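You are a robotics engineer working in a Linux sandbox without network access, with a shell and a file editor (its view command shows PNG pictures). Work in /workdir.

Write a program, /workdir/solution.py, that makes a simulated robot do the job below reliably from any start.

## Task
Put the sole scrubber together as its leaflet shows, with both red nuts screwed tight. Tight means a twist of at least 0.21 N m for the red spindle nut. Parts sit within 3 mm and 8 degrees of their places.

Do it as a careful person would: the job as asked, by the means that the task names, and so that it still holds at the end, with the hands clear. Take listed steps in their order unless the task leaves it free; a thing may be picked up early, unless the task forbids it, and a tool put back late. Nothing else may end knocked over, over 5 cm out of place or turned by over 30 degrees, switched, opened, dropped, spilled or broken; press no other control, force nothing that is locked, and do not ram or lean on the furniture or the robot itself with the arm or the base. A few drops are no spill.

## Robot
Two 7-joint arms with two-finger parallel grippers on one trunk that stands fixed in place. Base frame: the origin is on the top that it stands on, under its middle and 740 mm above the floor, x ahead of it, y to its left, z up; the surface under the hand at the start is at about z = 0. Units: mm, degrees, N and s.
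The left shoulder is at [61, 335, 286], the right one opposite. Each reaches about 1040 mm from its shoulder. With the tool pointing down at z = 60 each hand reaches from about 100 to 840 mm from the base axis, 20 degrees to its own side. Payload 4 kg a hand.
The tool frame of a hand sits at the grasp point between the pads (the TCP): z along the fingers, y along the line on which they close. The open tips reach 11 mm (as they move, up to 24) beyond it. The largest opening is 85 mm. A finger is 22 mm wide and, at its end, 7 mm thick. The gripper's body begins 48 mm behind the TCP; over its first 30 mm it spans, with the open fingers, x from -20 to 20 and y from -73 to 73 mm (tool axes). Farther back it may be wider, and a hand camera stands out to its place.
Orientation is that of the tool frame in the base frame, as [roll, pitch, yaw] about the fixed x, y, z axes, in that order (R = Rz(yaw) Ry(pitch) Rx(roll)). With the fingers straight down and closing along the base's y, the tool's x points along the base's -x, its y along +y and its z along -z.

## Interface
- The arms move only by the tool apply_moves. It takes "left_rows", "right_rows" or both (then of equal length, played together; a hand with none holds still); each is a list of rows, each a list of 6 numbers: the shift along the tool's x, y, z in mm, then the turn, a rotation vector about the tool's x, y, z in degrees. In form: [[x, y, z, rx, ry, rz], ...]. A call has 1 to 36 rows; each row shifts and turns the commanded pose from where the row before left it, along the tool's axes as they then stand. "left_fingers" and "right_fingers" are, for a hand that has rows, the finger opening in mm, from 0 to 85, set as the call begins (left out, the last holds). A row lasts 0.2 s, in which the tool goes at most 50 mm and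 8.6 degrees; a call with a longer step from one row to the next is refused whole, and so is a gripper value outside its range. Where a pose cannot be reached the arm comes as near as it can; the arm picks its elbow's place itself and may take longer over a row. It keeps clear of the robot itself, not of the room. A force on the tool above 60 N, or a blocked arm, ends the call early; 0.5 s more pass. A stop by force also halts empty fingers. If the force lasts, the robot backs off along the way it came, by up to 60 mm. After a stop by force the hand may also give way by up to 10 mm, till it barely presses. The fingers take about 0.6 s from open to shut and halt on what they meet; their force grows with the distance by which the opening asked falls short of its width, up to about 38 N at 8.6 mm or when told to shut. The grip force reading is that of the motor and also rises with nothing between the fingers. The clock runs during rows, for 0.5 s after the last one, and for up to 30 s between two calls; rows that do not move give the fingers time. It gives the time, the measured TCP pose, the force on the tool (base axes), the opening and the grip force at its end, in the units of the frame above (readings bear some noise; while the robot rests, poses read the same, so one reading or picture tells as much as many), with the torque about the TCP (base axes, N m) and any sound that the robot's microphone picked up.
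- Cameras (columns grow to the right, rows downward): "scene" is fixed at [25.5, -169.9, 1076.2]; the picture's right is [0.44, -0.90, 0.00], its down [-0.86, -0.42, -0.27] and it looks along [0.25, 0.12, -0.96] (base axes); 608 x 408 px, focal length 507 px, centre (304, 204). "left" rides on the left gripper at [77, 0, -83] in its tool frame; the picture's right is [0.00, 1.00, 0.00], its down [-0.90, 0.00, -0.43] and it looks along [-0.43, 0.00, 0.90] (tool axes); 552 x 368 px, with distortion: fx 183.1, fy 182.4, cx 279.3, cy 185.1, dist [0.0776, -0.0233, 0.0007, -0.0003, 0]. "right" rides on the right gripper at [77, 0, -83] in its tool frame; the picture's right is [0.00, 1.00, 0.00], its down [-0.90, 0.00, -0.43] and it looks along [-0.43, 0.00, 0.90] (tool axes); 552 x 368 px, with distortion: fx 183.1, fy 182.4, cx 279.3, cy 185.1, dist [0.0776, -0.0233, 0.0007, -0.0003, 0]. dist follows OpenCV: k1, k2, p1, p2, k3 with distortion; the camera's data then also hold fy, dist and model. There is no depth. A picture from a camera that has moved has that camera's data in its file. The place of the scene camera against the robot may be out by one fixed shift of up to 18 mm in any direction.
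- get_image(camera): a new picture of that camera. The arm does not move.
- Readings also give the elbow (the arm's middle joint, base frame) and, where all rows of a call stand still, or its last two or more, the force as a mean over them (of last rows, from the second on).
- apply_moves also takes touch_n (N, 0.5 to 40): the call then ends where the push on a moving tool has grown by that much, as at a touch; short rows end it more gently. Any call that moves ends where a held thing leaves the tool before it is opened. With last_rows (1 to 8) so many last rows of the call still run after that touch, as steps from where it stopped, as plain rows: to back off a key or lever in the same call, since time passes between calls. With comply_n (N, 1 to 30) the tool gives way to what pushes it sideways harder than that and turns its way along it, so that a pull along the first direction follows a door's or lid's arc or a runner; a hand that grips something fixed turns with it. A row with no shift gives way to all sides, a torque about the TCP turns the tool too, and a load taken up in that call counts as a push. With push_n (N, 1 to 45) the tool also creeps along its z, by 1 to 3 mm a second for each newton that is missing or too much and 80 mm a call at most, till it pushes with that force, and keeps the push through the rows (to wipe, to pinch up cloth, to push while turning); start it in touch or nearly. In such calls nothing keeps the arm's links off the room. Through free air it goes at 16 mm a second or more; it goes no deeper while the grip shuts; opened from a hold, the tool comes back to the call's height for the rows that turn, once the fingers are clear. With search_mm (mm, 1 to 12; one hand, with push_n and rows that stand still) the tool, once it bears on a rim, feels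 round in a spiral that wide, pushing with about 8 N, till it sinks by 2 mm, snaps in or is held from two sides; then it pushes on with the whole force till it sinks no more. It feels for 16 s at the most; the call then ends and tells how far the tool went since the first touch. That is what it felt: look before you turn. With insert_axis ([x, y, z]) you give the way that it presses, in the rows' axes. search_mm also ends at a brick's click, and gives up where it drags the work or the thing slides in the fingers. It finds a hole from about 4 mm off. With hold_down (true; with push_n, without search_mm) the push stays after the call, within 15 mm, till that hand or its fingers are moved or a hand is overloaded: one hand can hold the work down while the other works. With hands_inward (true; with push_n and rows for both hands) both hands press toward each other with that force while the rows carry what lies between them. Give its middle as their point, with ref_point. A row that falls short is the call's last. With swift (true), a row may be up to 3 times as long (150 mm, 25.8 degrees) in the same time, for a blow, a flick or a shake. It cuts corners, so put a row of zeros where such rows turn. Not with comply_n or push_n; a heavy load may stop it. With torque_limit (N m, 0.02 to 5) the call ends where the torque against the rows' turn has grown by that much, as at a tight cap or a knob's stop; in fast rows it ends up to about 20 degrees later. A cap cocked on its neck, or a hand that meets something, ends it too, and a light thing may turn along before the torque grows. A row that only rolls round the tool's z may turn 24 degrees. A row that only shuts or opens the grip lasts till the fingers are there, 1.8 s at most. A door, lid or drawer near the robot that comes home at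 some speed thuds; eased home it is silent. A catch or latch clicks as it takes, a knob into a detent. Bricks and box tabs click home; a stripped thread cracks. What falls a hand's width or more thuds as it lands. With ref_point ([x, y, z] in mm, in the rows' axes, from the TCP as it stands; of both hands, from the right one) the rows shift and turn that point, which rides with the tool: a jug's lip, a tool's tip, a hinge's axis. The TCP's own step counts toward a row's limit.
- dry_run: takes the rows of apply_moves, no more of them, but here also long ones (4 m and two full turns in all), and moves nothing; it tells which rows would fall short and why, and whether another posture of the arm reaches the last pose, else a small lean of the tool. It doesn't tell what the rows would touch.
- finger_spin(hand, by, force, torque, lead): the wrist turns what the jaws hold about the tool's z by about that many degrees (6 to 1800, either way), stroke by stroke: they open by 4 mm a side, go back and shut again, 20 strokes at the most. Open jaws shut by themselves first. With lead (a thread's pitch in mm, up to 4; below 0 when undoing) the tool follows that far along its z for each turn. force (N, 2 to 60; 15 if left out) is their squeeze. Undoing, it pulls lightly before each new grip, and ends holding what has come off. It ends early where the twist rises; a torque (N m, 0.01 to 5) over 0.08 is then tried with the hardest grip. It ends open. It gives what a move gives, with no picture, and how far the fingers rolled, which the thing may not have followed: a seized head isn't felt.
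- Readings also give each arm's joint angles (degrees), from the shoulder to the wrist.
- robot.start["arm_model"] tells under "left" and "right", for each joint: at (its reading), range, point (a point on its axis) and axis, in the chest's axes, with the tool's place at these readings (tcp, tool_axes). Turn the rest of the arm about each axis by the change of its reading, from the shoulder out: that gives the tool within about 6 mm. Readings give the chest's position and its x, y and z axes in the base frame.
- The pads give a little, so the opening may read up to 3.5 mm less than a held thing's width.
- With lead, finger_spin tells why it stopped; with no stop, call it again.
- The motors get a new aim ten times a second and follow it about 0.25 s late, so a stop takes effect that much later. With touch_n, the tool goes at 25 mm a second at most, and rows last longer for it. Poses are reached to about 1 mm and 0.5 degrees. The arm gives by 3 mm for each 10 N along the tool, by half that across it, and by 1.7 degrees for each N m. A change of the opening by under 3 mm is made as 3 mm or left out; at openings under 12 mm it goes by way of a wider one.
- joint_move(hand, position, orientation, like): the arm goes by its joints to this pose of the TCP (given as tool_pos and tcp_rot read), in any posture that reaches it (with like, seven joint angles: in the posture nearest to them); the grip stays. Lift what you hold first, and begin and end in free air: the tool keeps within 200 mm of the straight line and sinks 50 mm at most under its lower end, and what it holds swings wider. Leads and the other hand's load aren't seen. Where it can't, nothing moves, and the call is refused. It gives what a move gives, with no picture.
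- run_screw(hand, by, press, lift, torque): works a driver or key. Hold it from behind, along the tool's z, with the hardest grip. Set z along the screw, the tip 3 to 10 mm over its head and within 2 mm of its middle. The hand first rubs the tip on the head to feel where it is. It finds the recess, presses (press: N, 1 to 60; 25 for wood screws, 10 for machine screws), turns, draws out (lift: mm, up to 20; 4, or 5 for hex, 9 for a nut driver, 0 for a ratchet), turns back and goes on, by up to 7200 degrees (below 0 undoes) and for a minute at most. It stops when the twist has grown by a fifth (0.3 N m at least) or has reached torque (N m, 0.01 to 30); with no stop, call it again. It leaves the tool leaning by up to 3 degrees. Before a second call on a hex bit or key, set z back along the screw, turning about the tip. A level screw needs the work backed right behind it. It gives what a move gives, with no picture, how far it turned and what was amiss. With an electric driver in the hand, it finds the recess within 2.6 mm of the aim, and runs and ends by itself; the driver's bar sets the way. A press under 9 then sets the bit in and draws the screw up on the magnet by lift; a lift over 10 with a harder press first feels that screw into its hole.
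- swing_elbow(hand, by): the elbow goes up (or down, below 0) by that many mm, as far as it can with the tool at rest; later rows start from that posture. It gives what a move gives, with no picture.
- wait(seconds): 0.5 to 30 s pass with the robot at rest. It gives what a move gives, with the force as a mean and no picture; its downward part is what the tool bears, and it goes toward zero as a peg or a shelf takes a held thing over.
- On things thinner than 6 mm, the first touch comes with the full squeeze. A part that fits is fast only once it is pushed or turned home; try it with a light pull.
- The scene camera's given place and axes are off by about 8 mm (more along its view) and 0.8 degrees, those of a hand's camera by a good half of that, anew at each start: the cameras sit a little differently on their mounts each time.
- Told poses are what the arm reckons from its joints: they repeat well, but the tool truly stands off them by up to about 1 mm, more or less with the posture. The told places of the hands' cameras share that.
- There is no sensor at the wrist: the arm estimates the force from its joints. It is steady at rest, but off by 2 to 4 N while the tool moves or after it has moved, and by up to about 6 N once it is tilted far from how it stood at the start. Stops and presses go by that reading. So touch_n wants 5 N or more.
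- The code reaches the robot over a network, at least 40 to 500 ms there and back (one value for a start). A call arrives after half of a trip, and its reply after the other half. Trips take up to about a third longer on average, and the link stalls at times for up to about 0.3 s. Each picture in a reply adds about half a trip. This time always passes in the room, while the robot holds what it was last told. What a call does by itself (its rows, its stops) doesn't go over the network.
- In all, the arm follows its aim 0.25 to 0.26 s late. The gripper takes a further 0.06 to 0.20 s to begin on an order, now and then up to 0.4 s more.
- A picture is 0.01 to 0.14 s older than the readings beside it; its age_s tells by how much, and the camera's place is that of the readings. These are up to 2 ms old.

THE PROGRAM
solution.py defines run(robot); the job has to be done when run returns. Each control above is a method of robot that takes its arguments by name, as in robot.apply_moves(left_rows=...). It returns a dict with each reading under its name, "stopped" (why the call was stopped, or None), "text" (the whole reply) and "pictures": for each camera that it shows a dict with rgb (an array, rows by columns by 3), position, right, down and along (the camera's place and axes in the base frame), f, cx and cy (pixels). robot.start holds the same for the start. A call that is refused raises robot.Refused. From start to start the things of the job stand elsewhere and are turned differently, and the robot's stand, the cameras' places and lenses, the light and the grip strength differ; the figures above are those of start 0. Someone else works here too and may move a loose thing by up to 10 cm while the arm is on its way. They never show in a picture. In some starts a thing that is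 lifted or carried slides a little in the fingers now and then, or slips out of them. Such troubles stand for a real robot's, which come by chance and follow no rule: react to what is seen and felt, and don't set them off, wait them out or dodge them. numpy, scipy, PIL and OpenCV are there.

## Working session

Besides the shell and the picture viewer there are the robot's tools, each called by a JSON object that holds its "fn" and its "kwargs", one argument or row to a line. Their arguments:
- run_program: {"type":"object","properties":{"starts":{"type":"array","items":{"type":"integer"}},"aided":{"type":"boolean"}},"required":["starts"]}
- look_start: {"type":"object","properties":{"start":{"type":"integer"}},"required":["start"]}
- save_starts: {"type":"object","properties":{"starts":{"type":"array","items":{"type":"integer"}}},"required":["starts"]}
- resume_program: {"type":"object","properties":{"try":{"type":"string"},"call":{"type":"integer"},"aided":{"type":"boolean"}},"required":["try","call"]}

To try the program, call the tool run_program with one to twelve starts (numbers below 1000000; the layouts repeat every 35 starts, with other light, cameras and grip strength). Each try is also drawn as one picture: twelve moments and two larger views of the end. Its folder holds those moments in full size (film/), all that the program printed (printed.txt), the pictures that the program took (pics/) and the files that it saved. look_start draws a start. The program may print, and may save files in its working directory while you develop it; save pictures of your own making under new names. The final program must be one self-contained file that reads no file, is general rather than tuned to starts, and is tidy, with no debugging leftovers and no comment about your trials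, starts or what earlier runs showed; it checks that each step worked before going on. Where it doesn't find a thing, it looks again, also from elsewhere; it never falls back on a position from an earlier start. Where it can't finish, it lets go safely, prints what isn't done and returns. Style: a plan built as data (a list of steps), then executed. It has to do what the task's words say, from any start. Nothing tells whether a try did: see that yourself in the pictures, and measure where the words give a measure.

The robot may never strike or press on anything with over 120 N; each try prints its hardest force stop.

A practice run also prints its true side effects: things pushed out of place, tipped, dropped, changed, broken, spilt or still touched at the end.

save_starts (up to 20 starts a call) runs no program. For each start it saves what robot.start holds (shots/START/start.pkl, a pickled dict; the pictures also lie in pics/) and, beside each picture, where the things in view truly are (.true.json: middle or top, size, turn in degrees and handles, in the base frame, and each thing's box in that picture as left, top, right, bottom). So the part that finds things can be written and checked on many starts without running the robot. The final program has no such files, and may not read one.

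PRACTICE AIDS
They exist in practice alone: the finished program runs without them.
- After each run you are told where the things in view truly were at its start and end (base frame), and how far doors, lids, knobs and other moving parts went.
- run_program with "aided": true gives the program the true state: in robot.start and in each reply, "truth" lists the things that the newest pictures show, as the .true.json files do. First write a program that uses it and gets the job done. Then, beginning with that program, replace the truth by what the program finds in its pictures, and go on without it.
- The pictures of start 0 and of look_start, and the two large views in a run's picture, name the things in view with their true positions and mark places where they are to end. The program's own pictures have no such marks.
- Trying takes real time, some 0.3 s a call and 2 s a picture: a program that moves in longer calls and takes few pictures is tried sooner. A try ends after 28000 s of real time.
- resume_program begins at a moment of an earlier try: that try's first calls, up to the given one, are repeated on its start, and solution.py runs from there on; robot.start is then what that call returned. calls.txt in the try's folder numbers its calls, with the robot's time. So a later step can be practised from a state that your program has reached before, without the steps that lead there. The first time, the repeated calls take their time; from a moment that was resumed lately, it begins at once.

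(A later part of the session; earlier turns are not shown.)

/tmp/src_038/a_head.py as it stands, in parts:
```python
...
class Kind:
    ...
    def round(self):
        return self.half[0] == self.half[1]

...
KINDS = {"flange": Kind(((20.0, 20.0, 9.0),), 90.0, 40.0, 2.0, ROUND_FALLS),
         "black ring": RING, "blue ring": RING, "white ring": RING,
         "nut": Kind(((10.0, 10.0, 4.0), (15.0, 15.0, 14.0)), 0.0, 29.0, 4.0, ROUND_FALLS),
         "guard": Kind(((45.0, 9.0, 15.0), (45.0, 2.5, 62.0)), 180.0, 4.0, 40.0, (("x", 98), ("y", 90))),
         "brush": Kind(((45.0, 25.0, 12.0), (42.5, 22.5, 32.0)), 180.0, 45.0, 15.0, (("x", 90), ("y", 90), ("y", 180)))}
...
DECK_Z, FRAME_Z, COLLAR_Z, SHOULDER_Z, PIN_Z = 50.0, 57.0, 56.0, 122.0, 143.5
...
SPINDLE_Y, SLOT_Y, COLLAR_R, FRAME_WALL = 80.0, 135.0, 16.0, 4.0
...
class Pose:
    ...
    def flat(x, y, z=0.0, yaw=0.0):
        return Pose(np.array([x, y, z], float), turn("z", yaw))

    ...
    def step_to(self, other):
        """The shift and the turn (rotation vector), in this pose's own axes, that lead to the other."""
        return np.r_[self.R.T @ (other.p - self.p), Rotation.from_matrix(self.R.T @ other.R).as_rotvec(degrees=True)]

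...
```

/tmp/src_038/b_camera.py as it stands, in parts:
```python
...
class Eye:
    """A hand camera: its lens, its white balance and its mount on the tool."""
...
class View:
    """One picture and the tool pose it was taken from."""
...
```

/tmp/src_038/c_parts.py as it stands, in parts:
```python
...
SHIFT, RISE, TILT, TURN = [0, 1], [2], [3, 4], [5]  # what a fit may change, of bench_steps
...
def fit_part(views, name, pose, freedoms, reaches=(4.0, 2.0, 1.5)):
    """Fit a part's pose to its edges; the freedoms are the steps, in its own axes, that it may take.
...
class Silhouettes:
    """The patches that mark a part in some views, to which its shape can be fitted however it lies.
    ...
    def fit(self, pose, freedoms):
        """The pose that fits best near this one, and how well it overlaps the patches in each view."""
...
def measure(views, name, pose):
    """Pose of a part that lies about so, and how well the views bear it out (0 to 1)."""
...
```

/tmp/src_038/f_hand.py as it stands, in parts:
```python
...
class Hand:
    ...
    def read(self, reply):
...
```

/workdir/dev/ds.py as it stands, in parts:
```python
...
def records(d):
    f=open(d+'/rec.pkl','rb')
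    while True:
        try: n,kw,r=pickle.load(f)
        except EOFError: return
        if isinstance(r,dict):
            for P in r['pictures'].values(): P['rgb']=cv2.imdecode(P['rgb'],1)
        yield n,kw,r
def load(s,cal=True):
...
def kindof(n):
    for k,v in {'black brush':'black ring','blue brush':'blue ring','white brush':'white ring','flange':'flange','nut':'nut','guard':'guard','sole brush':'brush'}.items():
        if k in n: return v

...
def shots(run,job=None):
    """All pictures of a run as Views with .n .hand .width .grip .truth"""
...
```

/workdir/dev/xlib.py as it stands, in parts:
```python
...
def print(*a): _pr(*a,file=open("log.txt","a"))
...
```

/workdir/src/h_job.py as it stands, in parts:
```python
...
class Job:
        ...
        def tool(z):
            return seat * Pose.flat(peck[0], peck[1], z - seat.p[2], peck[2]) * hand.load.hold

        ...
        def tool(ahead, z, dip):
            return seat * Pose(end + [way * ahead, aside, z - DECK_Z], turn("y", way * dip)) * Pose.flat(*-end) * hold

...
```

```bash
cd /workdir; cat dev/ds.py; cat src/b_camera.py; ls runs | tail -60 | tr '\n' ' '
```

```text
import pickle,glob,time,sys,os
for f in sorted(glob.glob('/workdir/src/[a-h]_*.py')): exec(compile(open(f).read(),f,'exec'))
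np.set_printoptions(precision=2,suppress=True,linewidth=200)
def dbg(*a): print(*a)
def toolpose(r,h): return Pose(np.array(r[h+'_tool_pos'],float),Rotation.from_euler('xyz',r[h+'_tcp_rot'],degrees=True).as_matrix())
def records(d):
    f=open(d+'/rec.pkl','rb')
    while True:
        try: n,kw,r=pickle.load(f)
        except EOFError: return
        if isinstance(r,dict):
            for P in r['pictures'].values(): P['rgb']=cv2.imdecode(P['rgb'],1)
        yield n,kw,r
def load(s,cal=True):
    d=sorted(glob.glob(f'/workdir/runs/01[23]_start{s}'))[-1]; views=[]; T={}
    for n,kw,r in records(d):
        if n=='start': st=r; eyes={h:Eye(r['pictures'][h],toolpose(r,h)) for h in HANDS}
        if not isinstance(r,dict): continue
        if 'left_tool_pos' in r: last=r
        if n=='get_image':
            h=kw['camera']; v=View(eyes[h],r['pictures'][h]['rgb'],toolpose(last,h)); v.hand=h; v.tag='sur' if sum(x.hand==h for x in views)<8 else 'cal'; views.append(v)
        for t in r.get('truth',[]): T[(t['name'],tuple(t['centre']))]=t
    for h in eyes: eyes[h].balance([v for v in views if v.hand==h and v.tag=='sur'])
    H=None
    if cal:
        fn=f'/workdir/dev/cal{s}.pkl'
        if not os.path.exists(fn):
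            H0=spot_housing(views[:8]); out={}
            for h in HANDS:
                H,e=calibrate([v for v in views if v.hand==h and v.tag=='cal'],H0); out[h]=(H.p,H.R,eyes[h].mount.p,eyes[h].mount.R)
            pickle.dump(out,open(fn,'wb'))
        out=pickle.load(open(fn,'rb'))
        for h in HANDS: eyes[h].mount=Pose(*out[h][2:]); H=Pose(*out[h][:2])
    return st,eyes,views,list(T.values()),H

def kindof(n):
    for k,v in {'black brush':'black ring','blue brush':'blue ring','white brush':'white ring','flange':'flange','nut':'nut','guard':'guard','sole brush':'brush'}.items():
        if k in n: return v

def truepose(t):
    k=kindof(t['name']); return Pose.flat(*t['centre'][:2],t['foot_top_z'][0],t['yaw']+(0 if KINDS[k].round else 90))

class _Up(pickle.Unpickler):
    def persistent_load(s,i): return None if i=='REC' else globals()[i[4:]]
def loadjob(run,n=None):
    fs=sorted(int(f[:-4]) for f in os.listdir(f'/workdir/runs/{run}/jobs')); n=fs[1] if n is None else max(f for f in fs if f<=n)
    return _Up(open(f'/workdir/runs/{run}/jobs/{n}.pkl','rb')).load()[0]
def shots(run,job=None):
    """All pictures of a run as Views with .n .hand .width .grip .truth"""
    job=job or loadjob(run); eyes={h.name:h.eye for h in job.hands}; out=[]
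    for i,(n,kw,r) in enumerate(records('/workdir/runs/'+run)):
        if not isinstance(r,dict): continue
        if 'left_tool_pos' in r: last=r
        if n=='get_image':
            h=kw['camera']; v=View(eyes[h],r['pictures'][h]['rgb'],toolpose(last,h)); v.n=i; v.hand=h; v.width=last[h+'_width']; v.grip=last[h+'_grasp_force']
            v.truth=[t for t in r.get('truth',[]) if kindof(t['name'])]; out.append(v)
    return job,out
def loadviews(fn):
    out=[]
    for e,d in pickle.load(open(fn,'rb')):
        eye=Eye.__new__(Eye); eye.__dict__=e; eye.mount=Pose(**e['mount']) if isinstance(e['mount'],dict) else e['mount']
        v=View(eye,d['rgb'],Pose(**d['tool'])); v.__dict__.update({k:x for k,x in d.items() if k not in('tool',)}); out.append(v)
    return out
# ---------------------------------------------------------------- pictures

FINGER_OUTLINE = [(0, 335), (70, 268), (130, 245), (178, 202), (236, 202), (236, 285), (324, 285),
                  (324, 202), (382, 202), (430, 245), (490, 268), (552, 325), (552, 368), (0, 368)]


class Eye:
    """A hand camera: its lens, its white balance and its mount on the tool."""

    def __init__(self, picture, tool):
        self.focal = np.array([picture["f"], picture["fy"]])
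        self.centre = np.array([picture["cx"], picture["cy"]])
        self.dist = np.array(picture["dist"])
        axes = np.c_[picture["right"], picture["down"], picture["along"]]
        self.mount = tool.inverse() * Pose(np.array(picture["position"], float), axes)
        self.free = np.zeros(picture["rgb"].shape[:2], np.uint8)  # pixels not hidden by open fingers
        self.free[3:-3, 3:-3] = 1
        cv2.fillPoly(self.free, [np.array(FINGER_OUTLINE)], 0)
        self.white = np.ones(3, np.float32)

    def balance(self, views):
        """Take the bench, which fills most of these views, as neutral grey of brightness 1."""
        self.white = np.median(np.concatenate([v.rgb[self.free > 0][::7] for v in views]), 0).astype(np.float32)

    def pixels(self, points):
        """Pixels of points given in the camera's axes, and whether the lens takes them in."""
        depth = np.maximum(points[..., 2], 1e-3)
        x, y = np.clip(points[..., 0] / depth, -3, 3), np.clip(points[..., 1] / depth, -3, 3)
        k1, k2, p1, p2, k3 = self.dist.tolist()
        r2 = x * x + y * y
        gain = 1 + r2 * (k1 + r2 * (k2 + r2 * k3))
        bent = np.stack([x * gain + 2 * p1 * x * y + p2 * (r2 + 2 * x * x),
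                         y * gain + 2 * p2 * x * y + p1 * (r2 + 2 * y * y)], -1)
        return bent * self.focal + self.centre, (points[..., 2] > 1) & (r2 < 3.0)


class View:
    """One picture and the tool pose it was taken from."""

    def __init__(self, eye, rgb, tool):
        self.eye, self.rgb, self.tool = eye, rgb, tool

    @property
    def camera(self):
        return self.tool * self.eye.mount

    def project(self, points, camera=None):
        camera = camera or self.camera
        return self.eye.pixels((points - camera.p) @ camera.R)[0]

    def locate(self, points):
        """Pixels of the points (far outside the picture where the lens misses them)."""
        camera = self.camera
        pixels, seen = self.eye.pixels((points - camera.p) @ camera.R)
        return np.where(seen[..., None], pixels, -99).astype(np.float32)

    def sample(self, image, points):
        """Values of the image at a 2-D array of points, and where open fingers don't hide them."""
        pixels = self.locate(points)
        return (cv2.remap(image, pixels, None, cv2.INTER_LINEAR),
                cv2.remap(self.eye.free, pixels, None, cv2.INTER_NEAREST) > 0)

    def shows(self, points):
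        return self.sample(self.eye.free, points[None])[1][0]

    def colours(self):
        return self.rgb.astype(np.float32) / self.eye.white

    def channel(self, name):
        return tint(self.colours(), name)


def tint(colours, name):
    """How much white-balanced colours show the named quality."""
    red, green, blue = np.moveaxis(colours, -1, 0)
    level = colours.max(-1) + 0.12
    return {"light": lambda: (red + green + blue) / 3,
            "warm": lambda: red - blue,
            "green": lambda: (green - red) / level,
            "red": lambda: (red - green - np.abs(green - blue)) / level,
            "orange": lambda: np.minimum(red - blue, 2.5 * (green - blue)) / level,
            "yellow": lambda: (np.minimum(red, green) - blue) / level,
            "blue": lambda: (blue - red) / level}[name]()


def level_grid(xs, ys, z):
    return np.stack(np.broadcast_arrays(xs[:, None], ys[None, :], z), -1)


def match_oblong(image, cell, half_x, half_y):
    """For each cell of a map, how well an oblong there is filled and set off from its rim, and its best turn."""
    reach = int((np.hypot(half_x, half_y) + 15) / cell)
    offsets, yaws, scores = np.arange(-reach, reach + 1) * cell, np.arange(0, 180, 3), []
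    for yaw in yaws:
        beyond = np.abs(level_grid(offsets, offsets, 0.0) @ turn("z", yaw))[..., :2] - [half_x, half_y]
        core, rim = beyond.max(-1) < 0, (beyond.max(-1) >= 0) & (beyond.max(-1) < 12)
        ends, sides = rim & (beyond[..., 0] >= 0), rim & (beyond[..., 1] >= 0)
        scores.append(cv2.filter2D(image, -1, core / core.sum() - 0.25 * (ends / ends.sum() + sides / sides.sum())))
    return np.max(scores, 0), yaws[np.argmax(scores, 0)]


def find_edges(view, image, points, normals, reach, sign):
    """Search the image across the model's edges for the steepest rise (sign 1), fall (-1) or either (0).

    Returns the pixels found, the search directions and the steepness.
    """
    start = view.project(points)
    along = view.project(points + 0.1 * np.cross(UP, normals)) - start
    across = unit(along[:, ::-1] * [1, -1])
    across *= np.sign(((view.project(points + 0.1 * normals) - start) * across).sum(1))[:, None]
    return search_across(image, start, across, reach, sign)


def search_across(image, start, across, reach, sign):
    steps = np.arange(-reach - 0.75, reach + 0.76, 0.25)
    track = (start[:, None] + steps[None, :, None] * across[:, None]).astype(np.float32)
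    profile = cv2.remap(image, track, None, cv2.INTER_CUBIC)
    slope = profile[:, 4:] - profile[:, :-4]
    slope = np.where(np.reshape(sign, (-1, 1)) == 0, np.abs(slope), slope * np.reshape(sign, (-1, 1)))
    best, rows = slope[:, 1:-1].argmax(1) + 1, np.arange(len(start))
    before, peak, after = slope[rows, best - 1], slope[rows, best], slope[rows, best + 1]
    fine = np.clip(0.5 * (before - after) / np.minimum(before - 2 * peak + after, -1e-6), -1, 1)
    return start + (steps[best + 2] + 0.25 * fine)[:, None] * across, across, peak


# ---------------------------------------------------------------- the housing, and calibration on it

def spot_housing(views):
    """Rough pose of the housing: the green oblong of its size that the views agree on."""
    xs, ys = np.arange(100, 800, 2 * CELL), np.arange(-600, 600, 2 * CELL)
    votes, count = 0, 0
    for view in views:
        green, seen = view.sample(view.channel("green"), level_grid(xs, ys, DECK_Z))
        votes, count = votes + (seen & (green > 0.13)), count + seen
    green = ndimage.grey_closing(votes / np.maximum(count, 2), 5) ** 3
    scores, yaws = match_oblong(green.astype(np.float32), 2 * CELL, *HOUSING_HALF)
    row, column = np.unravel_index(scores.argmax(), scores.shape)
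    return Pose.flat(xs[row], ys[column], 0, wrap(yaws[row, column], 180)) if scores.max() > 0.3 else None


def match_frames(view, housing):
    """Pixels of the deck's four outer frame corners, by matching a drawing of the black frames."""
    cell = 1.5
    xs, ys = np.arange(-105, 105.1, cell), np.arange(-195, 195.1, cell)
    x, y = np.meshgrid(xs[28:-28], ys[28:-28], indexing="ij")
    black = np.hypot(x, np.abs(y) - SPINDLE_Y) < COLLAR_R
    for middle, half_x, half_y in FRAMES:
        outside = np.maximum(np.abs(x) - half_x, np.abs(y - middle) - half_y)
        black |= (outside > -0.5) & (outside < FRAME_WALL + 0.5)
    drawing = cv2.GaussianBlur(black.astype(np.float32), (0, 0), 1.0)
    drawing -= cv2.GaussianBlur(drawing, (0, 0), 5.0)
    shade = -np.log(view.colours()[..., 1] + 0.1)
    best = (-1.0, None)
    for scale, yaw in product(np.arange(0.94, 1.061, 0.015), np.arange(-6, 6.1, 1.5)):
        guess = housing * Pose.flat(0, 0, (DECK_Z + FRAME_Z) / 2, yaw)
        top, seen = view.sample(shade, guess(level_grid(xs * scale, ys * scale, 0.0)))
        seen = seen.astype(np.float32)
        top = seen * (top - cv2.GaussianBlur(top * seen, (0, 0), 5.0) / (cv2.GaussianBlur(seen, (0, 0), 5.0) + 1e-3))
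        _, score, _, (column, row) = cv2.minMaxLoc(cv2.matchTemplate(top, drawing, cv2.TM_CCORR_NORMED))
        if score > best[0]:
            best = (score, guess, scale, np.array([row - 28, column - 28, 0]) * cell)
    _, guess, scale, shift = best
    corners = np.array([[sx * 46.0, sy * 110.0, 0.0] for sx, sy in product((-1, 1), (-1, 1))])
    return corners + UP * (DECK_Z + FRAME_Z) / 2, view.project(guess((corners + shift) * scale))


def frame_edges(view, housing, reach):
    """Outline of the frames and collars against the green deck: model points, pixels, directions."""
    pieces = []
    for middle, half_x, half_y in FRAMES:
        for wall, outward in ((0.0, -1), (FRAME_WALL, 1)):
            points, normals = rectangle(half_x + wall, half_y + wall, 0.0, 5 + wall, 6)
            pieces.append((points + [0, middle, 0], normals * outward))
    for side in (-1, 1):
        points, normals = circle(COLLAR_R, 0.0, 16)
        pieces.append((points + [0, side * SPINDLE_Y, 0], normals))
    points, normals = map(np.concatenate, zip(*pieces))
    facing = ((housing.inverse()(view.camera.p) - points) * normals).sum(1) > 0
    points[:, 2] = np.where(facing, DECK_Z, FRAME_Z)
    pixels = view.locate(housing(points))
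    usable = view.shows(housing(points))
    for side in (-1, 1):
        spindle = view.project(housing(np.linspace([0, side * SPINDLE_Y, DECK_Z], [0, side * SPINDLE_Y, PIN_Z], 30)))
        usable &= np.linalg.norm(pixels[:, None] - spindle, axis=2).min(1) > 9
    points, normals = points[usable], normals[usable]
    found, across, steep = find_edges(view, view.colours()[..., 1].copy(), housing(points), normals @ housing.R.T, reach, 1)
    clear = steep > 0.4 * np.median(steep)
    return points[clear], found[clear], across[clear]


def calibrate(views, housing):
    """Fit the camera's mount and the housing's pose to views from all round.

    Returns the pose and the median misfit in pixels.
    """
    eye = views[0].eye

    def adjust(sights):
        def moved(step):
            return housing * Pose.flat(step[0], step[1], 0, step[2]), eye.mount.nudged(step[3:])

        def misfit(step):
            pose, mount = moved(step)
            return np.concatenate([((view.project(pose(points), view.tool * mount) - found) * across).sum(1)
                                   for view, (points, found, across) in zip(views, sights)] + [0.05 * step])

        fit = least_squares(misfit, np.zeros(9), loss="soft_l1", f_scale=0.3, max_nfev=25)
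        return (*moved(fit.x), np.median(np.abs(fit.fun)))

    matches = [match_frames(view, housing) for view in views]
    housing, eye.mount, error = adjust([(np.repeat(corners, 2, 0), np.repeat(pixels, 2, 0), np.tile(np.eye(2), (4, 1)))
                                        for corners, pixels in matches])
    for reach in (2.0, 1.5, 1.0):
        housing, eye.mount, error = adjust([frame_edges(view, housing, reach) for view in views])
    return housing, error


036_start35 036_start41 036_start42 036_start44 036_start45 036_start47 036_start49 036_start50 036_start51 036_start52 036_start53 036_start54 037_start35 037_start36 037_start37 037_start38 037_start41 037_start42 037_start45 037_start47 037_start49 037_start51 037_start52 037_start54 038_start70 038_start71 038_start72 038_start73 038_start74 038_start75 038_start76 038_start77 038_start78 038_start79 039_start105 039_start106 039_start107 039_start108 039_start109 039_start110 039_start111 039_start112 039_start113 039_start114 039_start115 039_start116 040_start117 040_start118 040_start119 040_start120 040_start121 040_start122 040_start123 040_start124 040_start140 040_start141 041_start117 041_start71 041_start75 041_start77 
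```

```bash
cd /workdir; cat > /tmp/seat_ev.py <<'EOF'
exec(open('/workdir/dev/ds.py').read())
import glob
out=[]
for d in sorted(glob.glob('/workdir/runs/03[4-9]_*')+glob.glob('/workdir/runs/040_*')):
    run=os.path.basename(d)
    try: job,vs=shots(run)
    except Exception as e: print(run,'err',e); continue
    if not job.bench.housing: continue
    for v in vs:
        for name,sides in (('guard',(-1,1)),('brush',(0,))):
            for s in sides:
                seat=job.bench.housing[v.hand]*Pose.flat(0,s*SLOT_Y,DECK_Z)
                if np.hypot(*(v.tool.p-seat.p)[:2])<60 and abs(v.width-KINDS[name].width-11)<4 and v.grip<5:
                    t=[t for t in v.truth if kindof(t['name'])==name and np.hypot(*(t['centre']-seat.p)[:2])<20]
                    if t: out.append((run,v.n,name,(seat.p,seat.R),t[0],{k:(x.__dict__ if k=='mount' else x) for k,x in v.eye.__dict__.items()},v.rgb,v.tool.__dict__))
pickle.dump(out,open('/tmp/seat.pkl','wb')); print(len(out))
EOF
time python /tmp/seat_ev.py
```

```text
034_start3 err [Errno 2] No such file or directory: '/workdir/runs/034_start3/jobs'
165
real	1m0.982s
user	0m57.950s
sys	0m2.916s
```

```bash
cd /workdir; cat > /tmp/seat_ev2.py <<'EOF'
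exec(open('/workdir/dev/ds.py').read())
D=pickle.load(open('/tmp/seat.pkl','rb'))
rows=[]
for run,n,name,seat,t,e,rgb,tool in D:
    eye=Eye.__new__(Eye); eye.__dict__=dict(e); eye.mount=Pose(**e['mount']); v=View(eye,rgb,Pose(**tool)); seat=Pose(*seat)
    pose,sup=measure([v],name,seat)
    a=seat.step_to(pose)
    F=np.eye(6)[[0,1,2,4,5]]
    p2,share=fit_part([v],name,pose,F,(4.0,2.0,1.5))
    b=seat.step_to(p2)
    p3,ov=Silhouettes([v],name).fit(seat,SHIFT+RISE+TILT+TURN); c=seat.step_to(p3)
    _,sh0=fit_part([v],name,seat,np.eye(6)[[0,1]]*1.0,(2.0,1.5))
    print(run,n,name,'z',t['centre'][2],'tilt',t['tilt'],'| flat',a[[0,1,5]].round(1),'%.2f'%sup,'| edges',b[[0,1,2,4]].round(1),'%.2f'%share,'| sil',c[[0,1,2,3,4]].round(1),'lean %.0f'%np.degrees(np.arccos(-v.tool.R[2,2])))
EOF
python /tmp/seat_ev2.py | sort -k3,3 -k5,5 | cut -c1-170 | awk 'NR%2==1 || $5!=81.0 && $5!=66.0'
```

```text
035_start11 138 brush z 66.0 tilt 0 | flat [ 0.4 -1.8 -1.7] 0.87 | edges [ 4.3 -0.6 22.7 -4.7] 0.90 | sil [  2.8  -3.8   0.9 -15.2   8.6] lean 0
035_start18 133 brush z 66.0 tilt 0 | flat [ 0.2 -2.8 -0. ] 0.87 | edges [  7.2  -1.8  11.5 -17. ] 0.73 | sil [ 10.3  -0.2  12.2   1.6 -21.3] lean 10
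035_start36 132 brush z 66.0 tilt 0 | flat [-1.2  1.8  1.7] 0.87 | edges [ 3.4 -0.3 23.5 -6.9] 0.84 | sil [  2.2  -2.6   0.9 -13.    7.3] lean 0
035_start39 134 brush z 66.0 tilt 0 | flat [-0.4 -1.6 -1.5] 0.84 | edges [ 2.3  0.3 25.8 -7. ] 0.86 | sil [  3.1  -1.7   6.1 -10.6   4.5] lean 10
035_start43 132 brush z 66.0 tilt 0 | flat [ 0.3 -2.5 -1.1] 0.89 | edges [  5.6  -0.9  16.8 -14.8] 0.82 | sil [ 2.2  2.5 -2.2 11.8  5.5] lean 0
035_start6 135 brush z 66.0 tilt 0 | flat [-0.3 -3.1 -0.7] 0.84 | edges [ 1.8 -2.8  6.4 -7.4] 0.86 | sil [  3.1  -3.9   3.8 -16.    8.3] lean 0
036_start35 375 brush z 66.0 tilt 0 | flat [-1.  -2.  -0.9] 0.87 | edges [ 2.5  0.2 23.  -5.9] 0.88 | sil [2.2 1.  0.9 2.3 4.2] lean 0
036_start42 312 brush z 66.0 tilt 0 | flat [-1.  -2.1 -1.4] 0.85 | edges [ 3.2  0.5 22.6 -6.1] 0.80 | sil [  2.9  -3.7   0.5 -16.2   5.6] lean 0
036_start45 179 brush z 66.0 tilt 0 | flat [ 0.2 -1.7 -1.6] 0.87 | edges [  5.   -1.1  16.7 -12.3] 0.80 | sil [ 3.  -0.2  0.8 -0.5  5.2] lean 0
036_start50 276 brush z 66.0 tilt 0 | flat [-0.8  2.1  0.1] 0.86 | edges [ 0.9  0.4 25.  -5.9] 0.88 | sil [ 2.8  2.9  3.4 11.7  2.4] lean 10
036_start53 274 brush z 66.0 tilt 0 | flat [ 0.5 -1.8 -0.9] 0.87 | edges [  8.4  -1.5  16.  -22. ] 0.82 | sil [  2.   -3.3   0.2 -12.1   7.9] lean 0
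037_start35 229 brush z 66.0 tilt 0 | flat [-0.3 -2.   0.4] 0.88 | edges [  6.4  -0.4  12.7 -21.2] 0.86 | sil [  2.1  -3.3  -0.2 -15.2   7.2] lean 0
037_start37 350 brush z 66.0 tilt 0 | flat [-1.  -1.7 -1.3] 0.87 | edges [ 4.2  1.  23.1 -9.2] 0.86 | sil [ 2.2  3.8 -0.2 14.1  7.4] lean 0
037_start41 294 brush z 66.0 tilt 0 | flat [ 0.2 -2.4 -0.4] 0.86 | edges [ 2.9  0.2 22.2 -0.6] 0.92 | sil [  2.5  -3.5   1.9 -14.9   6.6] lean 0
037_start45 332 brush z 66.0 tilt 0 | flat [ 0.4 -2.9 -0.3] 0.86 | edges [ 3.5 -0.8 21.5 -2.3] 0.84 | sil [  3.3  -3.7   1.7 -13.8   6.2] lean 0
037_start49 291 brush z 66.0 tilt 0 | flat [-1.2 -1.1  0.1] 0.87 | edges [ 1.4  0.  20.4 -2.5] 0.84 | sil [ 1.8  2.9  0.4 12.5  6.1] lean 0
037_start52 204 brush z 66.0 tilt 0 | flat [-0.8 -2.4 -0.5] 0.85 | edges [ 0.4  0.1 25.3 -1.6] 0.92 | sil [ 2.   3.2  4.5 12.8  3.6] lean 10
039_start105 189 brush z 66.0 tilt 0 | flat [ 1.  -0.2  1.2] 0.87 | edges [ 3.8 -0.6 23.3 -3.2] 0.90 | sil [  2.9  -2.9   0.5 -11.6   7.6] lean 0
039_start107 152 brush z 66.0 tilt 0 | flat [-0.3 -0.2 -3.7] 0.87 | edges [  9.7   0.4  13.  -26.7] 0.76 | sil [ 1.6  4.  -2.1 15.9  5.3] lean 0
039_start109 260 brush z 66.0 tilt 0 | flat [-0.3 -3.6 -0.4] 0.85 | edges [ 0.8 -1.8 25.6  2.2] 0.92 | sil [  2.   -3.5   4.2 -10.9   4.9] lean 10
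039_start111 176 brush z 66.0 tilt 0 | flat [-0.2 -3.1  0. ] 0.87 | edges [ 2.8 -1.8 22.1 -1.4] 0.88 | sil [  2.2  -3.7  -1.4 -13.9   5.6] lean 0
039_start113 132 brush z 66.0 tilt 0 | flat [ 0.6 -2.  -1.9] 0.87 | edges [  6.6  -0.7  16.3 -18. ] 0.90 | sil [  2.8  -3.7  -0.6 -14.8   5.6] lean 0
039_start115 133 brush z 66.0 tilt 0 | flat [ 0.  -2.8 -0.9] 0.86 | edges [ 5.  -0.7 22.5 -8.7] 0.86 | sil [  2.7  -3.9   0.8 -15.5   9. ] lean 0
040_start117 137 brush z 66.0 tilt 0 | flat [ 0.6 -2.3 -0.6] 0.86 | edges [ 4.3  0.5 24.1 -4.6] 0.90 | sil [  2.8  -2.8   2.1 -14.1   8.8] lean 0
040_start119 141 brush z 66.0 tilt 0 | flat [ 1.3 -2.9 -0.5] 0.87 | edges [ 4.6 -0.7 24.1 -2.2] 0.88 | sil [  3.3  -3.2   1.4 -13.2   6. ] lean 0
040_start121 330 brush z 66.0 tilt 0 | flat [-0.6 -2.4  0.1] 0.87 | edges [ 2.4 -0.2 23.1 -1.9] 0.86 | sil [  1.6  -4.1   0.3 -16.6   8.9] lean 0
040_start123 195 brush z 66.0 tilt 0 | flat [ 0.2 -2.6 -1.1] 0.86 | edges [  7.3  -1.1  14.2 -14.3] 0.84 | sil [ 11.3  -0.1  12.6   2.3 -21.8] lean 10
040_start140 134 brush z 66.0 tilt 0 | flat [-1.3 -2.2  1.6] 0.87 | edges [ 1.9 -1.1 21.3 -0.7] 0.76 | sil [  0.3  -4.   -2.2 -14.8  10.6] lean 0
036_start52 233 brush z 70.0 tilt 5 | flat [1.6 0.1 3.3] 0.84 | edges [ 10.4  -0.1  19.6 -23.3] 0.73 | sil [ 5.5  3.5  3.9 16.2 -2.2] lean 0
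036_start52 725 brush z 70.0 tilt 5 | flat [1.8 3.1 4.9] 0.81 | edges [  0.2  10.2  -8.5 -10.1] 0.27 | sil [ 2.3 -3.9  5.8 -8.4 -3.4] lean 10
036_start52 769 brush z 70.0 tilt 5 | flat [ 2.9 -4.1  3.9] 0.85 | edges [ 2.4  3.4 -9.2  3.2] 0.34 | sil [  2.7  -3.8   4.1 -12.4  -2.5] lean 10
036_start52 808 brush z 70.0 tilt 5 | flat [3.7 0.3 0. ] 0.89 | edges [ 3.3 -0.6 -5.6 -9.4] 0.81 | sil [ 5.   4.1  5.7  5.9 -7.4] lean 10
035_start13 362 guard z 81.0 tilt 0 | flat [ 0.5 -0.5 -1.3] 0.70 | edges [ 9.1  1.1 66.8 31.2] 0.70 | sil [ 2.1  0.9 10.2  0.   8.6] lean 0
035_start18 454 guard z 81.0 tilt 0 | flat [0.3 1.4 1. ] 0.72 | edges [ 15.6  -0.3  40.9 -19.8] 0.76 | sil [ 23.    3.5  30.2   8.3 -36.7] lean 20
035_start3 413 guard z 81.0 tilt 0 | flat [ 2.6 -1.9 -1. ] 0.71 | edges [34.2  0.4 62.9  1.1] 0.64 | sil [ 3.6  2.  13.2  3.6  7. ] lean 0
035_start36 655 guard z 81.0 tilt 0 | flat [ 0.2 -1.7 -1.9] 0.68 | edges [ 6.1  0.4 60.4 28.7] 0.69 | sil [ 3.   2.4 -0.7  6.8 -4.1] lean 0
035_start37 513 guard z 81.0 tilt 0 | flat [ 0.3 -2.2 -1.6] 0.73 | edges [11.1  0.3 65.4 34.7] 0.63 | sil [ 13.9   4.2   9.9   8.9 -31.5] lean 10
035_start39 389 guard z 81.0 tilt 0 | flat [ 0.5 -0.1 -1.3] 0.72 | edges [ 6.6  0.2 50.3 30.2] 0.59 | sil [ 2.5 -3.   4.3 -6.4  3.8] lean 10
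035_start40 440 guard z 81.0 tilt 0 | flat [0.6 1.9 1. ] 0.72 | edges [ 4.7 -0.7 56.2 27.9] 0.68 | sil [ 2.6 -1.6 -0.4 -4.3 -2.2] lean 0
035_start43 428 guard z 81.0 tilt 0 | flat [-0.3  2.5  1.4] 0.74 | edges [ 4.7 -0.2 50.6 26.2] 0.74 | sil [ 19.8  -1.6  27.9  -4.4 -41.9] lean 0
035_start46 420 guard z 81.0 tilt 0 | flat [ 0.7 -1.3 -0.1] 0.73 | edges [ 4.9  0.3 50.6 26.7] 0.69 | sil [2.8 1.6 9.8 3.9 4.9] lean 0
035_start8 404 guard z 81.0 tilt 0 | flat [1.5 2.4 2.2] 0.70 | edges [ 8.7  0.3 69.5  8.5] 0.58 | sil [ 2.8  0.8 12.3  0.4  7. ] lean 0
036_start44 771 guard z 81.0 tilt 0 | flat [1.4 1.9 0.5] 0.76 | edges [ 6.2 -1.3 60.2 28.2] 0.75 | sil [ 2.1 -1.5  4.3 -3.   1.9] lean 0
036_start47 859 guard z 81.0 tilt 0 | flat [0.  2.  0.7] 0.73 | edges [ 7.5 -1.8 63.2 29.9] 0.66 | sil [ 2.1 -1.3  4.2 -4.   0.6] lean 0
036_start50 975 guard z 81.0 tilt 0 | flat [-0.1 -1.  -1.7] 0.72 | edges [ 4.3 -0.1 46.5 23.4] 0.69 | sil [ 3.2  1.8 12.4  3.9  7. ] lean 0
036_start52 975 guard z 81.0 tilt 0 | flat [0.8 1.  1.9] 0.71 | edges [ 5.8 -0.3 60.6 28.4] 0.60 | sil [ 1.8 -0.6 10.3 -0.9  6.4] lean 0
036_start53 714 guard z 81.0 tilt 0 | flat [-1.2 -0.2  0.4] 0.74 | edges [ 18.4  -0.2  42.8 -19. ] 0.79 | sil [ 11.6   3.7  10.8   7.8 -21.8] lean 20
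037_start35 874 guard z 81.0 tilt 0 | flat [-1.2  3.  -0. ] 0.69 | edges [-8.6 -0.4 65.1 35. ] 0.77 | sil [-2.   0.4  8.8  0.3 -0.7] lean 20
037_start37 1159 guard z 81.0 tilt 0 | flat [1.4 2.1 1.2] 0.72 | edges [ 6.2  0.  56.  27.6] 0.65 | sil [ 4.   0.3 12.5 -0.1  6.3] lean 0
037_start41 617 guard z 81.0 tilt 0 | flat [ 2.  -2.7 -0.1] 0.70 | edges [13.8  1.  72.  27.5] 0.59 | sil [ 2.5 -0.3 10.1 -0.9  7.1] lean 0
037_start42 571 guard z 81.0 tilt 0 | flat [1.8 2.3 1.3] 0.68 | edges [10.   0.4 64.7 28.1] 0.51 | sil [ 3.8  3.4  0.2  7.  -4.3] lean 0
037_start47 1203 guard z 81.0 tilt 0 | flat [ 2.5 -1.9 -2. ] 0.68 | edges [12.3 -0.  69.9 28.1] 0.56 | sil [ 2.6 -0.5  3.4 -1.   6.3] lean 0
037_start49 838 guard z 81.0 tilt 0 | flat [-0.3  2.6  0.7] 0.71 | edges [ 8.5 -1.4 65.3 28. ] 0.69 | sil [  1.3  -1.5 -10.   -5.7  -5.4] lean 0
037_start51 838 guard z 81.0 tilt 0 | flat [1.  3.  0.5] 0.68 | edges [ 7.6 -0.  62.5 29.1] 0.68 | sil [ 3.  -2.1 -3.5 -6.9 -6.2] lean 0
037_start52 1002 guard z 81.0 tilt 0 | flat [ 0.2 -1.4 -2.1] 0.75 | edges [ 9.7  0.1 59.7 34.2] 0.62 | sil [ 1.2  0.4  6.9  0.2 10.2] lean 10
038_start70 145 guard z 81.0 tilt 0 | flat [-0.5 -1.9 -0.9] 0.71 | edges [ 7.5  1.4 61.4 29.4] 0.74 | sil [ 1.7  2.4 -2.2  6.2 -3.3] lean 0
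038_start71 213 guard z 81.0 tilt 0 | flat [ 0.3 -0.8 -1.2] 0.71 | edges [ 6.4 -0.2 56.9 28.2] 0.65 | sil [ 2.4  0.3 13.7 -0.   8.7] lean 0
038_start72 708 guard z 81.0 tilt 0 | flat [1.9 2.1 1.9] 0.70 | edges [11.   0.2 71.6 28.5] 0.53 | sil [2.3 2.4 9.  3.7 6.4] lean 0
038_start74 644 guard z 81.0 tilt 0 | flat [ 0.9  2.5 -0.5] 0.62 | edges [-2.3  1.2 74.2 28. ] 0.74 | sil [-3.8  3.1  9.9  4.9  3.2] lean 30
038_start75 402 guard z 81.0 tilt 0 | flat [ 1.  -2.3 -0.4] 0.71 | edges [ 9.9  1.  67.  26.6] 0.62 | sil [ 2.1  2.8 -3.4  6.9 -5.2] lean 0
038_start76 447 guard z 81.0 tilt 0 | flat [ 2.4 -1.4 -0.5] 0.68 | edges [34.   1.2 59.5  1.2] 0.66 | sil [3.9 2.3 6.1 4.8 0.9] lean 0
038_start77 560 guard z 81.0 tilt 0 | flat [1.5 3.6 1. ] 0.69 | edges [  8.8   0.7  67.2 -34.9] 0.75 | sil [ 3.1 -1.3 -1.2 -4.9 -6. ] lean 20
038_start78 304 guard z 81.0 tilt 0 | flat [ 0.1 -1.8 -1. ] 0.71 | edges [ 7.8  0.8 65.9 29.5] 0.68 | sil [ 2.2  3.4 -9.8  7.8 -9.8] lean 0
038_start79 537 guard z 81.0 tilt 0 | flat [ 2.1 -1.5 -1.1] 0.72 | edges [10.2  1.3 70.7  9.5] 0.74 | sil [2.9 2.7 2.1 5.1 1.1] lean 0
039_start105 492 guard z 81.0 tilt 0 | flat [0.7 2.4 1.1] 0.73 | edges [ 2.2  0.4 48.1 20.2] 0.66 | sil [ 2.   3.2  1.8  4.7 -1.3] lean 10
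039_start106 433 guard z 81.0 tilt 0 | flat [ 2.9 -2.  -1.7] 0.73 | edges [43.1 -0.4 66.1 -9.8] 0.55 | sil [ 3.1 -0.4  8.  -0.6  6.8] lean 0
039_start107 408 guard z 81.0 tilt 0 | flat [1.5 3.  0.5] 0.73 | edges [  6.8  -0.3  67.1 -11. ] 0.69 | sil [ 2.6 -1.6 -2.8 -4.2 -4.6] lean 10
039_start108 423 guard z 81.0 tilt 0 | flat [1.6 2.  1.7] 0.73 | edges [ 6.7 -0.4 62.  28.4] 0.63 | sil [ 2.3  1.  11.8  1.1  7.4] lean 0
039_start110 477 guard z 81.0 tilt 0 | flat [0.9 2.3 0.3] 0.73 | edges [ 4.3 -0.2 45.9 24.8] 0.67 | sil [ 2.9 -1.   3.  -3.6 -0.1] lean 0
039_start111 417 guard z 81.0 tilt 0 | flat [0.  0.4 1.4] 0.74 | edges [ 3.1  0.1 44.5 25.3] 0.64 | sil [ 2.5  2.9 -1.3  6.6 -6.2] lean 0
039_start112 383 guard z 81.0 tilt 0 | flat [ 1.3 -1.7 -0.8] 0.73 | edges [ 8.6  1.6 60.9 26.9] 0.68 | sil [ 2.3  2.3  0.9  4.8 -1.9] lean 0
039_start113 388 guard z 81.0 tilt 0 | flat [ 0.8  0.3 -0.7] 0.70 | edges [ 5.7  0.6 56.5 27.8] 0.64 | sil [ 2.3  0.7 12.8  0.5  7.5] lean 0
039_start114 382 guard z 81.0 tilt 0 | flat [ 0.7 -0.6 -1.9] 0.75 | edges [ 8.4  1.  53.9 30.8] 0.67 | sil [ 2.8 -0.1 11.4 -0.6  8.9] lean 10
039_start115 387 guard z 81.0 tilt 0 | flat [-3.7  2.3 -0.2] 0.68 | edges [-11.9  -1.1  64.3 -15.6] 0.55 | sil [-15.4  -6.2  27.2   6.7   4. ] lean 60
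039_start116 401 guard z 81.0 tilt 0 | flat [ 1.6 -0.4 -2. ] 0.73 | edges [ 9.3  1.3 68.  28. ] 0.57 | sil [  3.4  -1.5  -9.2  -6.7 -12.5] lean 0
040_start118 369 guard z 81.0 tilt 0 | flat [ 2.1 -1.1  0.2] 0.67 | edges [ 7.6  1.8 62.4 29.9] 0.70 | sil [ 3.9  3.1  1.4  5.9 -4.3] lean 0
040_start119 477 guard z 81.0 tilt 0 | flat [1.5 2.3 1.3] 0.70 | edges [ 7.4 -1.  63.  29.2] 0.68 | sil [  4.5  -2.5 -11.   -7.2 -17. ] lean 0
040_start120 356 guard z 81.0 tilt 0 | flat [-0.4  2.   1.7] 0.67 | edges [ 6.   0.5 57.3 27.6] 0.60 | sil [3.2 2.9 8.9 6.2 2.7] lean 0
040_start121 564 guard z 81.0 tilt 0 | flat [ 1.3 -2.  -1.2] 0.70 | edges [36.5  0.  62.8  0.5] 0.57 | sil [ 2.6  2.2 11.5  3.9  8.2] lean 0
040_start122 502 guard z 81.0 tilt 0 | flat [0.1 2.1 1.7] 0.70 | edges [11.3 -0.2 63.4 34.4] 0.72 | sil [ 26.   -2.5  36.5  -5.5 -42.6] lean 10
040_start123 474 guard z 81.0 tilt 0 | flat [0.2 0.2 0.4] 0.70 | edges [ 16.7  -0.5  43.7 -20.9] 0.68 | sil [ 17.4   3.2  19.9   7.5 -30.1] lean 20
040_start124 356 guard z 81.0 tilt 0 | flat [1.5 1.5 1.6] 0.68 | edges [ 7.7 -0.5 52.7 25.5] 0.67 | sil [ 3.   2.6 -0.7  6.5 -4.2] lean 0
040_start140 416 guard z 81.0 tilt 0 | flat [0.4 1.1 3.2] 0.72 | edges [ 5.7  0.1 53.8 20.2] 0.64 | sil [ 2.5 -1.  10.5 -1.2  3. ] lean 10
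040_start141 359 guard z 81.0 tilt 0 | flat [ 1.8 -2.9 -0.4] 0.72 | edges [13.9  1.4 73.6 29. ] 0.64 | sil [ 17.4   4.2  17.9   8.5 -39.4] lean 0
040_start117 467 guard z 84.0 tilt 5 | flat [ 0.3 -1.6 -2. ] 0.69 | edges [ 9.2  0.3 66.3 29.7] 0.59 | sil [ 2.3 -0.  12.1 -0.3  7.1] lean 0
```

```bash
cd /workdir; grep -h "stroke" runs/040_start118/log.txt | cut -c1-100 | awk 'NR%4==1' | head -14; grep -h "SETBACK" runs/040_*/log.txt runs/039_*/log.txt | sed 's/.*SETBACK//' | sort | uniq -c | sort -rn; cat dev/x_drop.py
```

```text
  stroke 150.0 False z 153.3 q3 -56.6 [(142.0, 117.0)]
  stroke 150.0 False z 153.7 q3 -56.1 [(140.0, -124.0)]
  stroke 150.0 False z 154.1 q3 -56.2 [(138.0, -7.0)]
  stroke 150.0 False z 154.0 q3 -56.4 [(136.0, 109.0)]
  stroke 30.0 True z 155.0 q3 57.0 [(135.0, -109.0)]
  stroke 150.0 False z 154.0 q3 -57.7 [(135.0, -124.0)]
  stroke 150.0 False z 153.7 q3 -59.3 [(135.0, -128.0)]
  stroke 150.0 False z 154.1 q3 56.6 [(140.0, 111.0)]
  stroke 150.0 False z 154.4 q3 56.6 [(138.0, -129.0)]
  stroke 150.0 False z 152.0 q3 56.7 [(136.0, -10.0)]
  stroke 30.0 True z 155.1 q3 -53.5 [(135.0, -24.0)]
  stroke 150.0 False z 154.1 q3 56.6 [(135.0, -38.0)]
  stroke 150.0 False z 154.1 q3 56.5 [(135.0, -41.0)]
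     11  in mount: no nut was found
     10  in mount: no flange was found
      5  in take: the fingers did not close well on the flange
      4  in pick: the flange has slipped out of the fingers
      3  in travel: the flange has slipped out of the fingers
      2  in travel: the black ring has slipped out of the fingers
      2  in insert: the part does not go into its seat
      1  in travel: the white ring has slipped out of the fingers
      1  in travel: the nut has slipped out of the fingers
      1  in travel: the blue ring has slipped out of the fingers
      1  in pick: the white ring has slipped out of the fingers
      1  in pick: the tool did not arrive: stopped in row 2 (left hand): the force on the tool changed by as much as was asked; the commanded pose now lies on the row's line, as far along as the tool got
      1  in pick: the flange was not seen where it lay
      1  in pick: the fingers met something on their way to the flange
      1  in pick: the black ring was not seen where it lay
      1  in mount: the nut is not in its seat
      1  in mount: the guard is not in its seat
      1  in insert: the part meets something above its seat
      1  in insert: the flange has slipped out of the fingers

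# ---- experiment: let parts fall on purpose to practise the recovery
PLAN=[s for s in PLAN if s[0]=='mount']
_lower=Job.travel; _done=set()
def _travel(self,hand,tools):
    if hand.load and len(tools)==4 and REC.step not in _done:
        _done.add(REC.step)
        rng=np.random.default_rng(int(abs(hand.tool.p).sum()*1000))
        if rng.random()<RATE:
            hand.rise(); solids=self.bench.solids(hand,hand.load.part); balls=np.r_[load_balls(hand.load),hand_balls(85)]
            for _ in range(60):
                t=rng.random()**2; p=hand.tool.p*(1-t)+tools[0].p*t; p[2]=max(p[2],170)
                a=Pose(p,hand.tool.R).nudged([0,0,0,*rng.uniform(-25,25,2),0]); d=unit(tools[0].p-p+rng.normal(0,60,3))*[1,1,0]
                b=a.shifted(d*rng.uniform(20,130)).nudged([0,0,0,*rng.uniform(-15,15,2),0])
                if room(hand.arm,[a,b],balls,solids)>20:
                    _lower(self,hand,[a]); dbg(f'#{REC.n} DROP',hand.load.part.name,a.p.round(),(b.p-a.p).round())
                    hand.slide(b,step=35,roll=8,opening=min(hand.load.width+20,85))
    return _lower(self,hand,tools)
Job.travel=_travel
_bail=Job.attempt
def _attempt(self,action,*d):
    t=_bail(self,action,*d)
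    if t: dbg('FAILED',action,d,t)
    return t
Job.attempt=_attempt
```

```bash
cd /workdir; grep -n "tighten" runs/040_start118/log.txt; cat > /tmp/q.py <<'EOF'
exec(open('/workdir/dev/ds.py').read())
run,a,b=sys.argv[1],int(sys.argv[2]),int(sys.argv[3])
for i,(n,kw,r) in enumerate(records('/workdir/runs/'+run)):
    if a<=i<=b and isinstance(r,dict) and 'left_elbow' in r and n in('apply_moves','joint_move'):
        h=kw.get('hand') or ('left' if 'left_rows' in kw else 'right')
        print(i,n[:5],h[0],r['clock'],len(kw.get(h+'_rows',[])),np.array(r[h+'_tool_pos']).round(),np.array(r[h+'_joint angles']).round(),np.array(r[h+'_elbow']).round())
EOF
python /tmp/q.py 040_start118 420 470
```

```text
66:== #419 t=956.6 tighten nut -1
107:== #567 t=1280.6 tighten nut 1
420 joint l 958.0 0 [428. -51. 210.] [46. 34.  0. 77.  0. 68.  0.] [228. 164. 634.]
422 apply l 959.4 1 [428. -51. 210.] [46. 34.  0. 77.  0. 68.  0.] [228. 164. 634.]
423 apply l 962.4 11 [428. -50. 154.] [46. 37. -0. 82.  0. 60. -0.] [242. 151. 620.]
424 apply l 964.1 5 [428. -51. 155.] [ 76.  47.  58.  84. -41.  72. -43.] [141.  28. 568.]
425 apply l 965.5 1 [428. -50. 155.] [ 76.  47.  58.  84. -41.  72. -43.] [142.  29. 568.]
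426 apply l 968.2 10 [428. -50. 154.] [ 17.  50. -57.  81.  43.  71.  43.] [368. 245. 559.]
427 apply l 969.4 1 [428. -50. 153.] [ 17.  50. -57.  81.  43.  71.  43.] [368. 244. 560.]
428 apply l 972.2 10 [428. -51. 155.] [ 76.  47.  58.  84. -41.  72. -44.] [142.  28. 567.]
429 apply l 974.1 1 [428. -50. 154.] [ 76.  47.  57.  84. -41.  72. -43.] [142.  28. 568.]
430 apply l 976.8 10 [428. -50. 154.] [ 17.  50. -57.  81.  43.  71.  43.] [368. 244. 560.]
431 apply l 978.0 1 [428. -50. 154.] [ 17.  50. -57.  81.  43.  71.  43.] [368. 244. 560.]
432 apply l 980.9 10 [428. -50. 155.] [ 76.  47.  58.  84. -41.  72. -43.] [142.  28. 567.]
433 apply l 982.2 1 [428. -50. 155.] [ 76.  47.  58.  84. -41.  72. -43.] [142.  28. 567.]
434 apply l 985.0 10 [428. -50. 154.] [ 17.  50. -57.  81.  43.  71.  44.] [368. 245. 560.]
435 apply l 986.4 1 [428. -50. 154.] [ 17.  50. -56.  81.  42.  71.  44.] [368. 243. 559.]
436 apply l 989.3 10 [428. -50. 155.] [ 76.  47.  58.  84. -41.  71. -43.] [141.  28. 568.]
437 apply l 991.1 1 [428. -50. 155.] [ 76.  47.  58.  84. -41.  71. -43.] [141.  29. 568.]
438 apply l 993.9 10 [428. -50. 154.] [ 17.  50. -57.  81.  43.  71.  44.] [368. 245. 560.]
439 apply l 995.0 1 [428. -51. 154.] [ 17.  50. -56.  81.  42.  71.  43.] [367. 242. 560.]
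440 apply l 997.8 10 [428. -51. 156.] [ 77.  47.  58.  84. -42.  72. -43.] [141.  27. 567.]
441 apply l 999.1 1 [428. -50. 155.] [ 76.  47.  58.  84. -41.  72. -43.] [141.  27. 567.]
442 apply l 1002.0 10 [428. -50. 154.] [ 17.  50. -56.  81.  43.  71.  44.] [367. 245. 561.]
443 apply l 1003.4 1 [428. -51. 154.] [ 18.  50. -56.  81.  42.  72.  44.] [367. 241. 560.]
444 apply l 1006.1 10 [428. -51. 155.] [ 76.  47.  58.  84. -41.  72. -43.] [142.  28. 568.]
445 apply l 1007.4 1 [428. -50. 155.] [ 76.  47.  58.  84. -41.  72. -43.] [142.  28. 568.]
446 apply l 1010.2 10 [428. -50. 154.] [ 17.  50. -56.  81.  43.  71.  43.] [367. 243. 560.]
447 apply l 1011.5 1 [428. -50. 153.] [ 17.  50. -56.  81.  42.  72.  44.] [368. 242. 559.]
448 apply l 1014.4 10 [428. -51. 154.] [ 76.  48.  58.  83. -41.  72. -43.] [142.  26. 566.]
449 apply l 1016.1 1 [428. -50. 154.] [ 76.  48.  58.  83. -41.  72. -43.] [142.  27. 566.]
450 apply l 1018.9 10 [428. -50. 154.] [ 17.  50. -57.  81.  43.  71.  43.] [368. 244. 560.]
451 apply l 1020.0 1 [428. -50. 154.] [ 17.  50. -56.  81.  42.  71.  44.] [367. 244. 560.]
452 apply l 1022.8 10 [428. -51. 155.] [ 77.  47.  58.  84. -41.  72. -43.] [140.  27. 567.]
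453 apply l 1024.1 1 [428. -50. 155.] [ 76.  47.  58.  84. -41.  72. -43.] [141.  28. 567.]
454 apply l 1027.3 10 [428. -50. 155.] [ 17.  50. -57.  81.  43.  71.  44.] [368. 245. 560.]
455 apply l 1028.4 1 [428. -50. 154.] [ 17.  50. -56.  81.  42.  72.  44.] [368. 242. 559.]
456 apply l 1031.2 10 [428. -51. 155.] [ 77.  47.  58.  84. -41.  72. -43.] [141.  28. 567.]
457 apply l 1032.3 1 [428. -50. 155.] [ 76.  47.  58.  84. -41.  72. -43.] [141.  28. 567.]
458 apply l 1035.1 10 [428. -50. 154.] [ 17.  50. -57.  81.  42.  71.  44.] [368. 245. 560.]
459 apply l 1036.4 1 [428. -51. 154.] [ 17.  50. -56.  81.  42.  71.  44.] [367. 243. 560.]
460 apply l 1039.2 10 [427. -51. 154.] [ 77.  47.  58.  84. -41.  71. -43.] [140.  28. 567.]
461 apply l 1040.5 1 [428. -50. 155.] [ 77.  47.  58.  84. -41.  72. -43.] [141.  28. 568.]
462 apply l 1043.3 10 [428. -50. 155.] [ 17.  50. -56.  81.  43.  71.  44.] [367. 244. 561.]
463 apply l 1044.4 1 [428. -50. 154.] [ 17.  50. -56.  81.  42.  71.  43.] [367. 244. 561.]
464 apply l 1047.2 10 [428. -51. 155.] [ 76.  47.  58.  83. -41.  72. -44.] [142.  28. 567.]
465 apply l 1048.5 1 [428. -50. 155.] [ 76.  47.  57.  83. -41.  72. -44.] [143.  28. 567.]
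466 apply l 1051.3 10 [428. -50. 154.] [ 17.  50. -57.  81.  43.  71.  43.] [367. 244. 560.]
467 apply l 1052.4 1 [428. -50. 153.] [ 17.  50. -56.  81.  43.  71.  44.] [367. 244. 560.]
468 apply l 1055.2 10 [428. -50. 156.] [ 76.  47.  58.  84. -41.  72. -43.] [141.  29. 569.]
469 apply l 1056.5 1 [428. -50. 156.] [ 76.  47.  58.  84. -41.  72. -43.] [141.  29. 568.]
470 apply l 1059.3 10 [428. -50. 155.] [ 17.  50. -57.  81.  43.  71.  44.] [367. 244. 561.]
```

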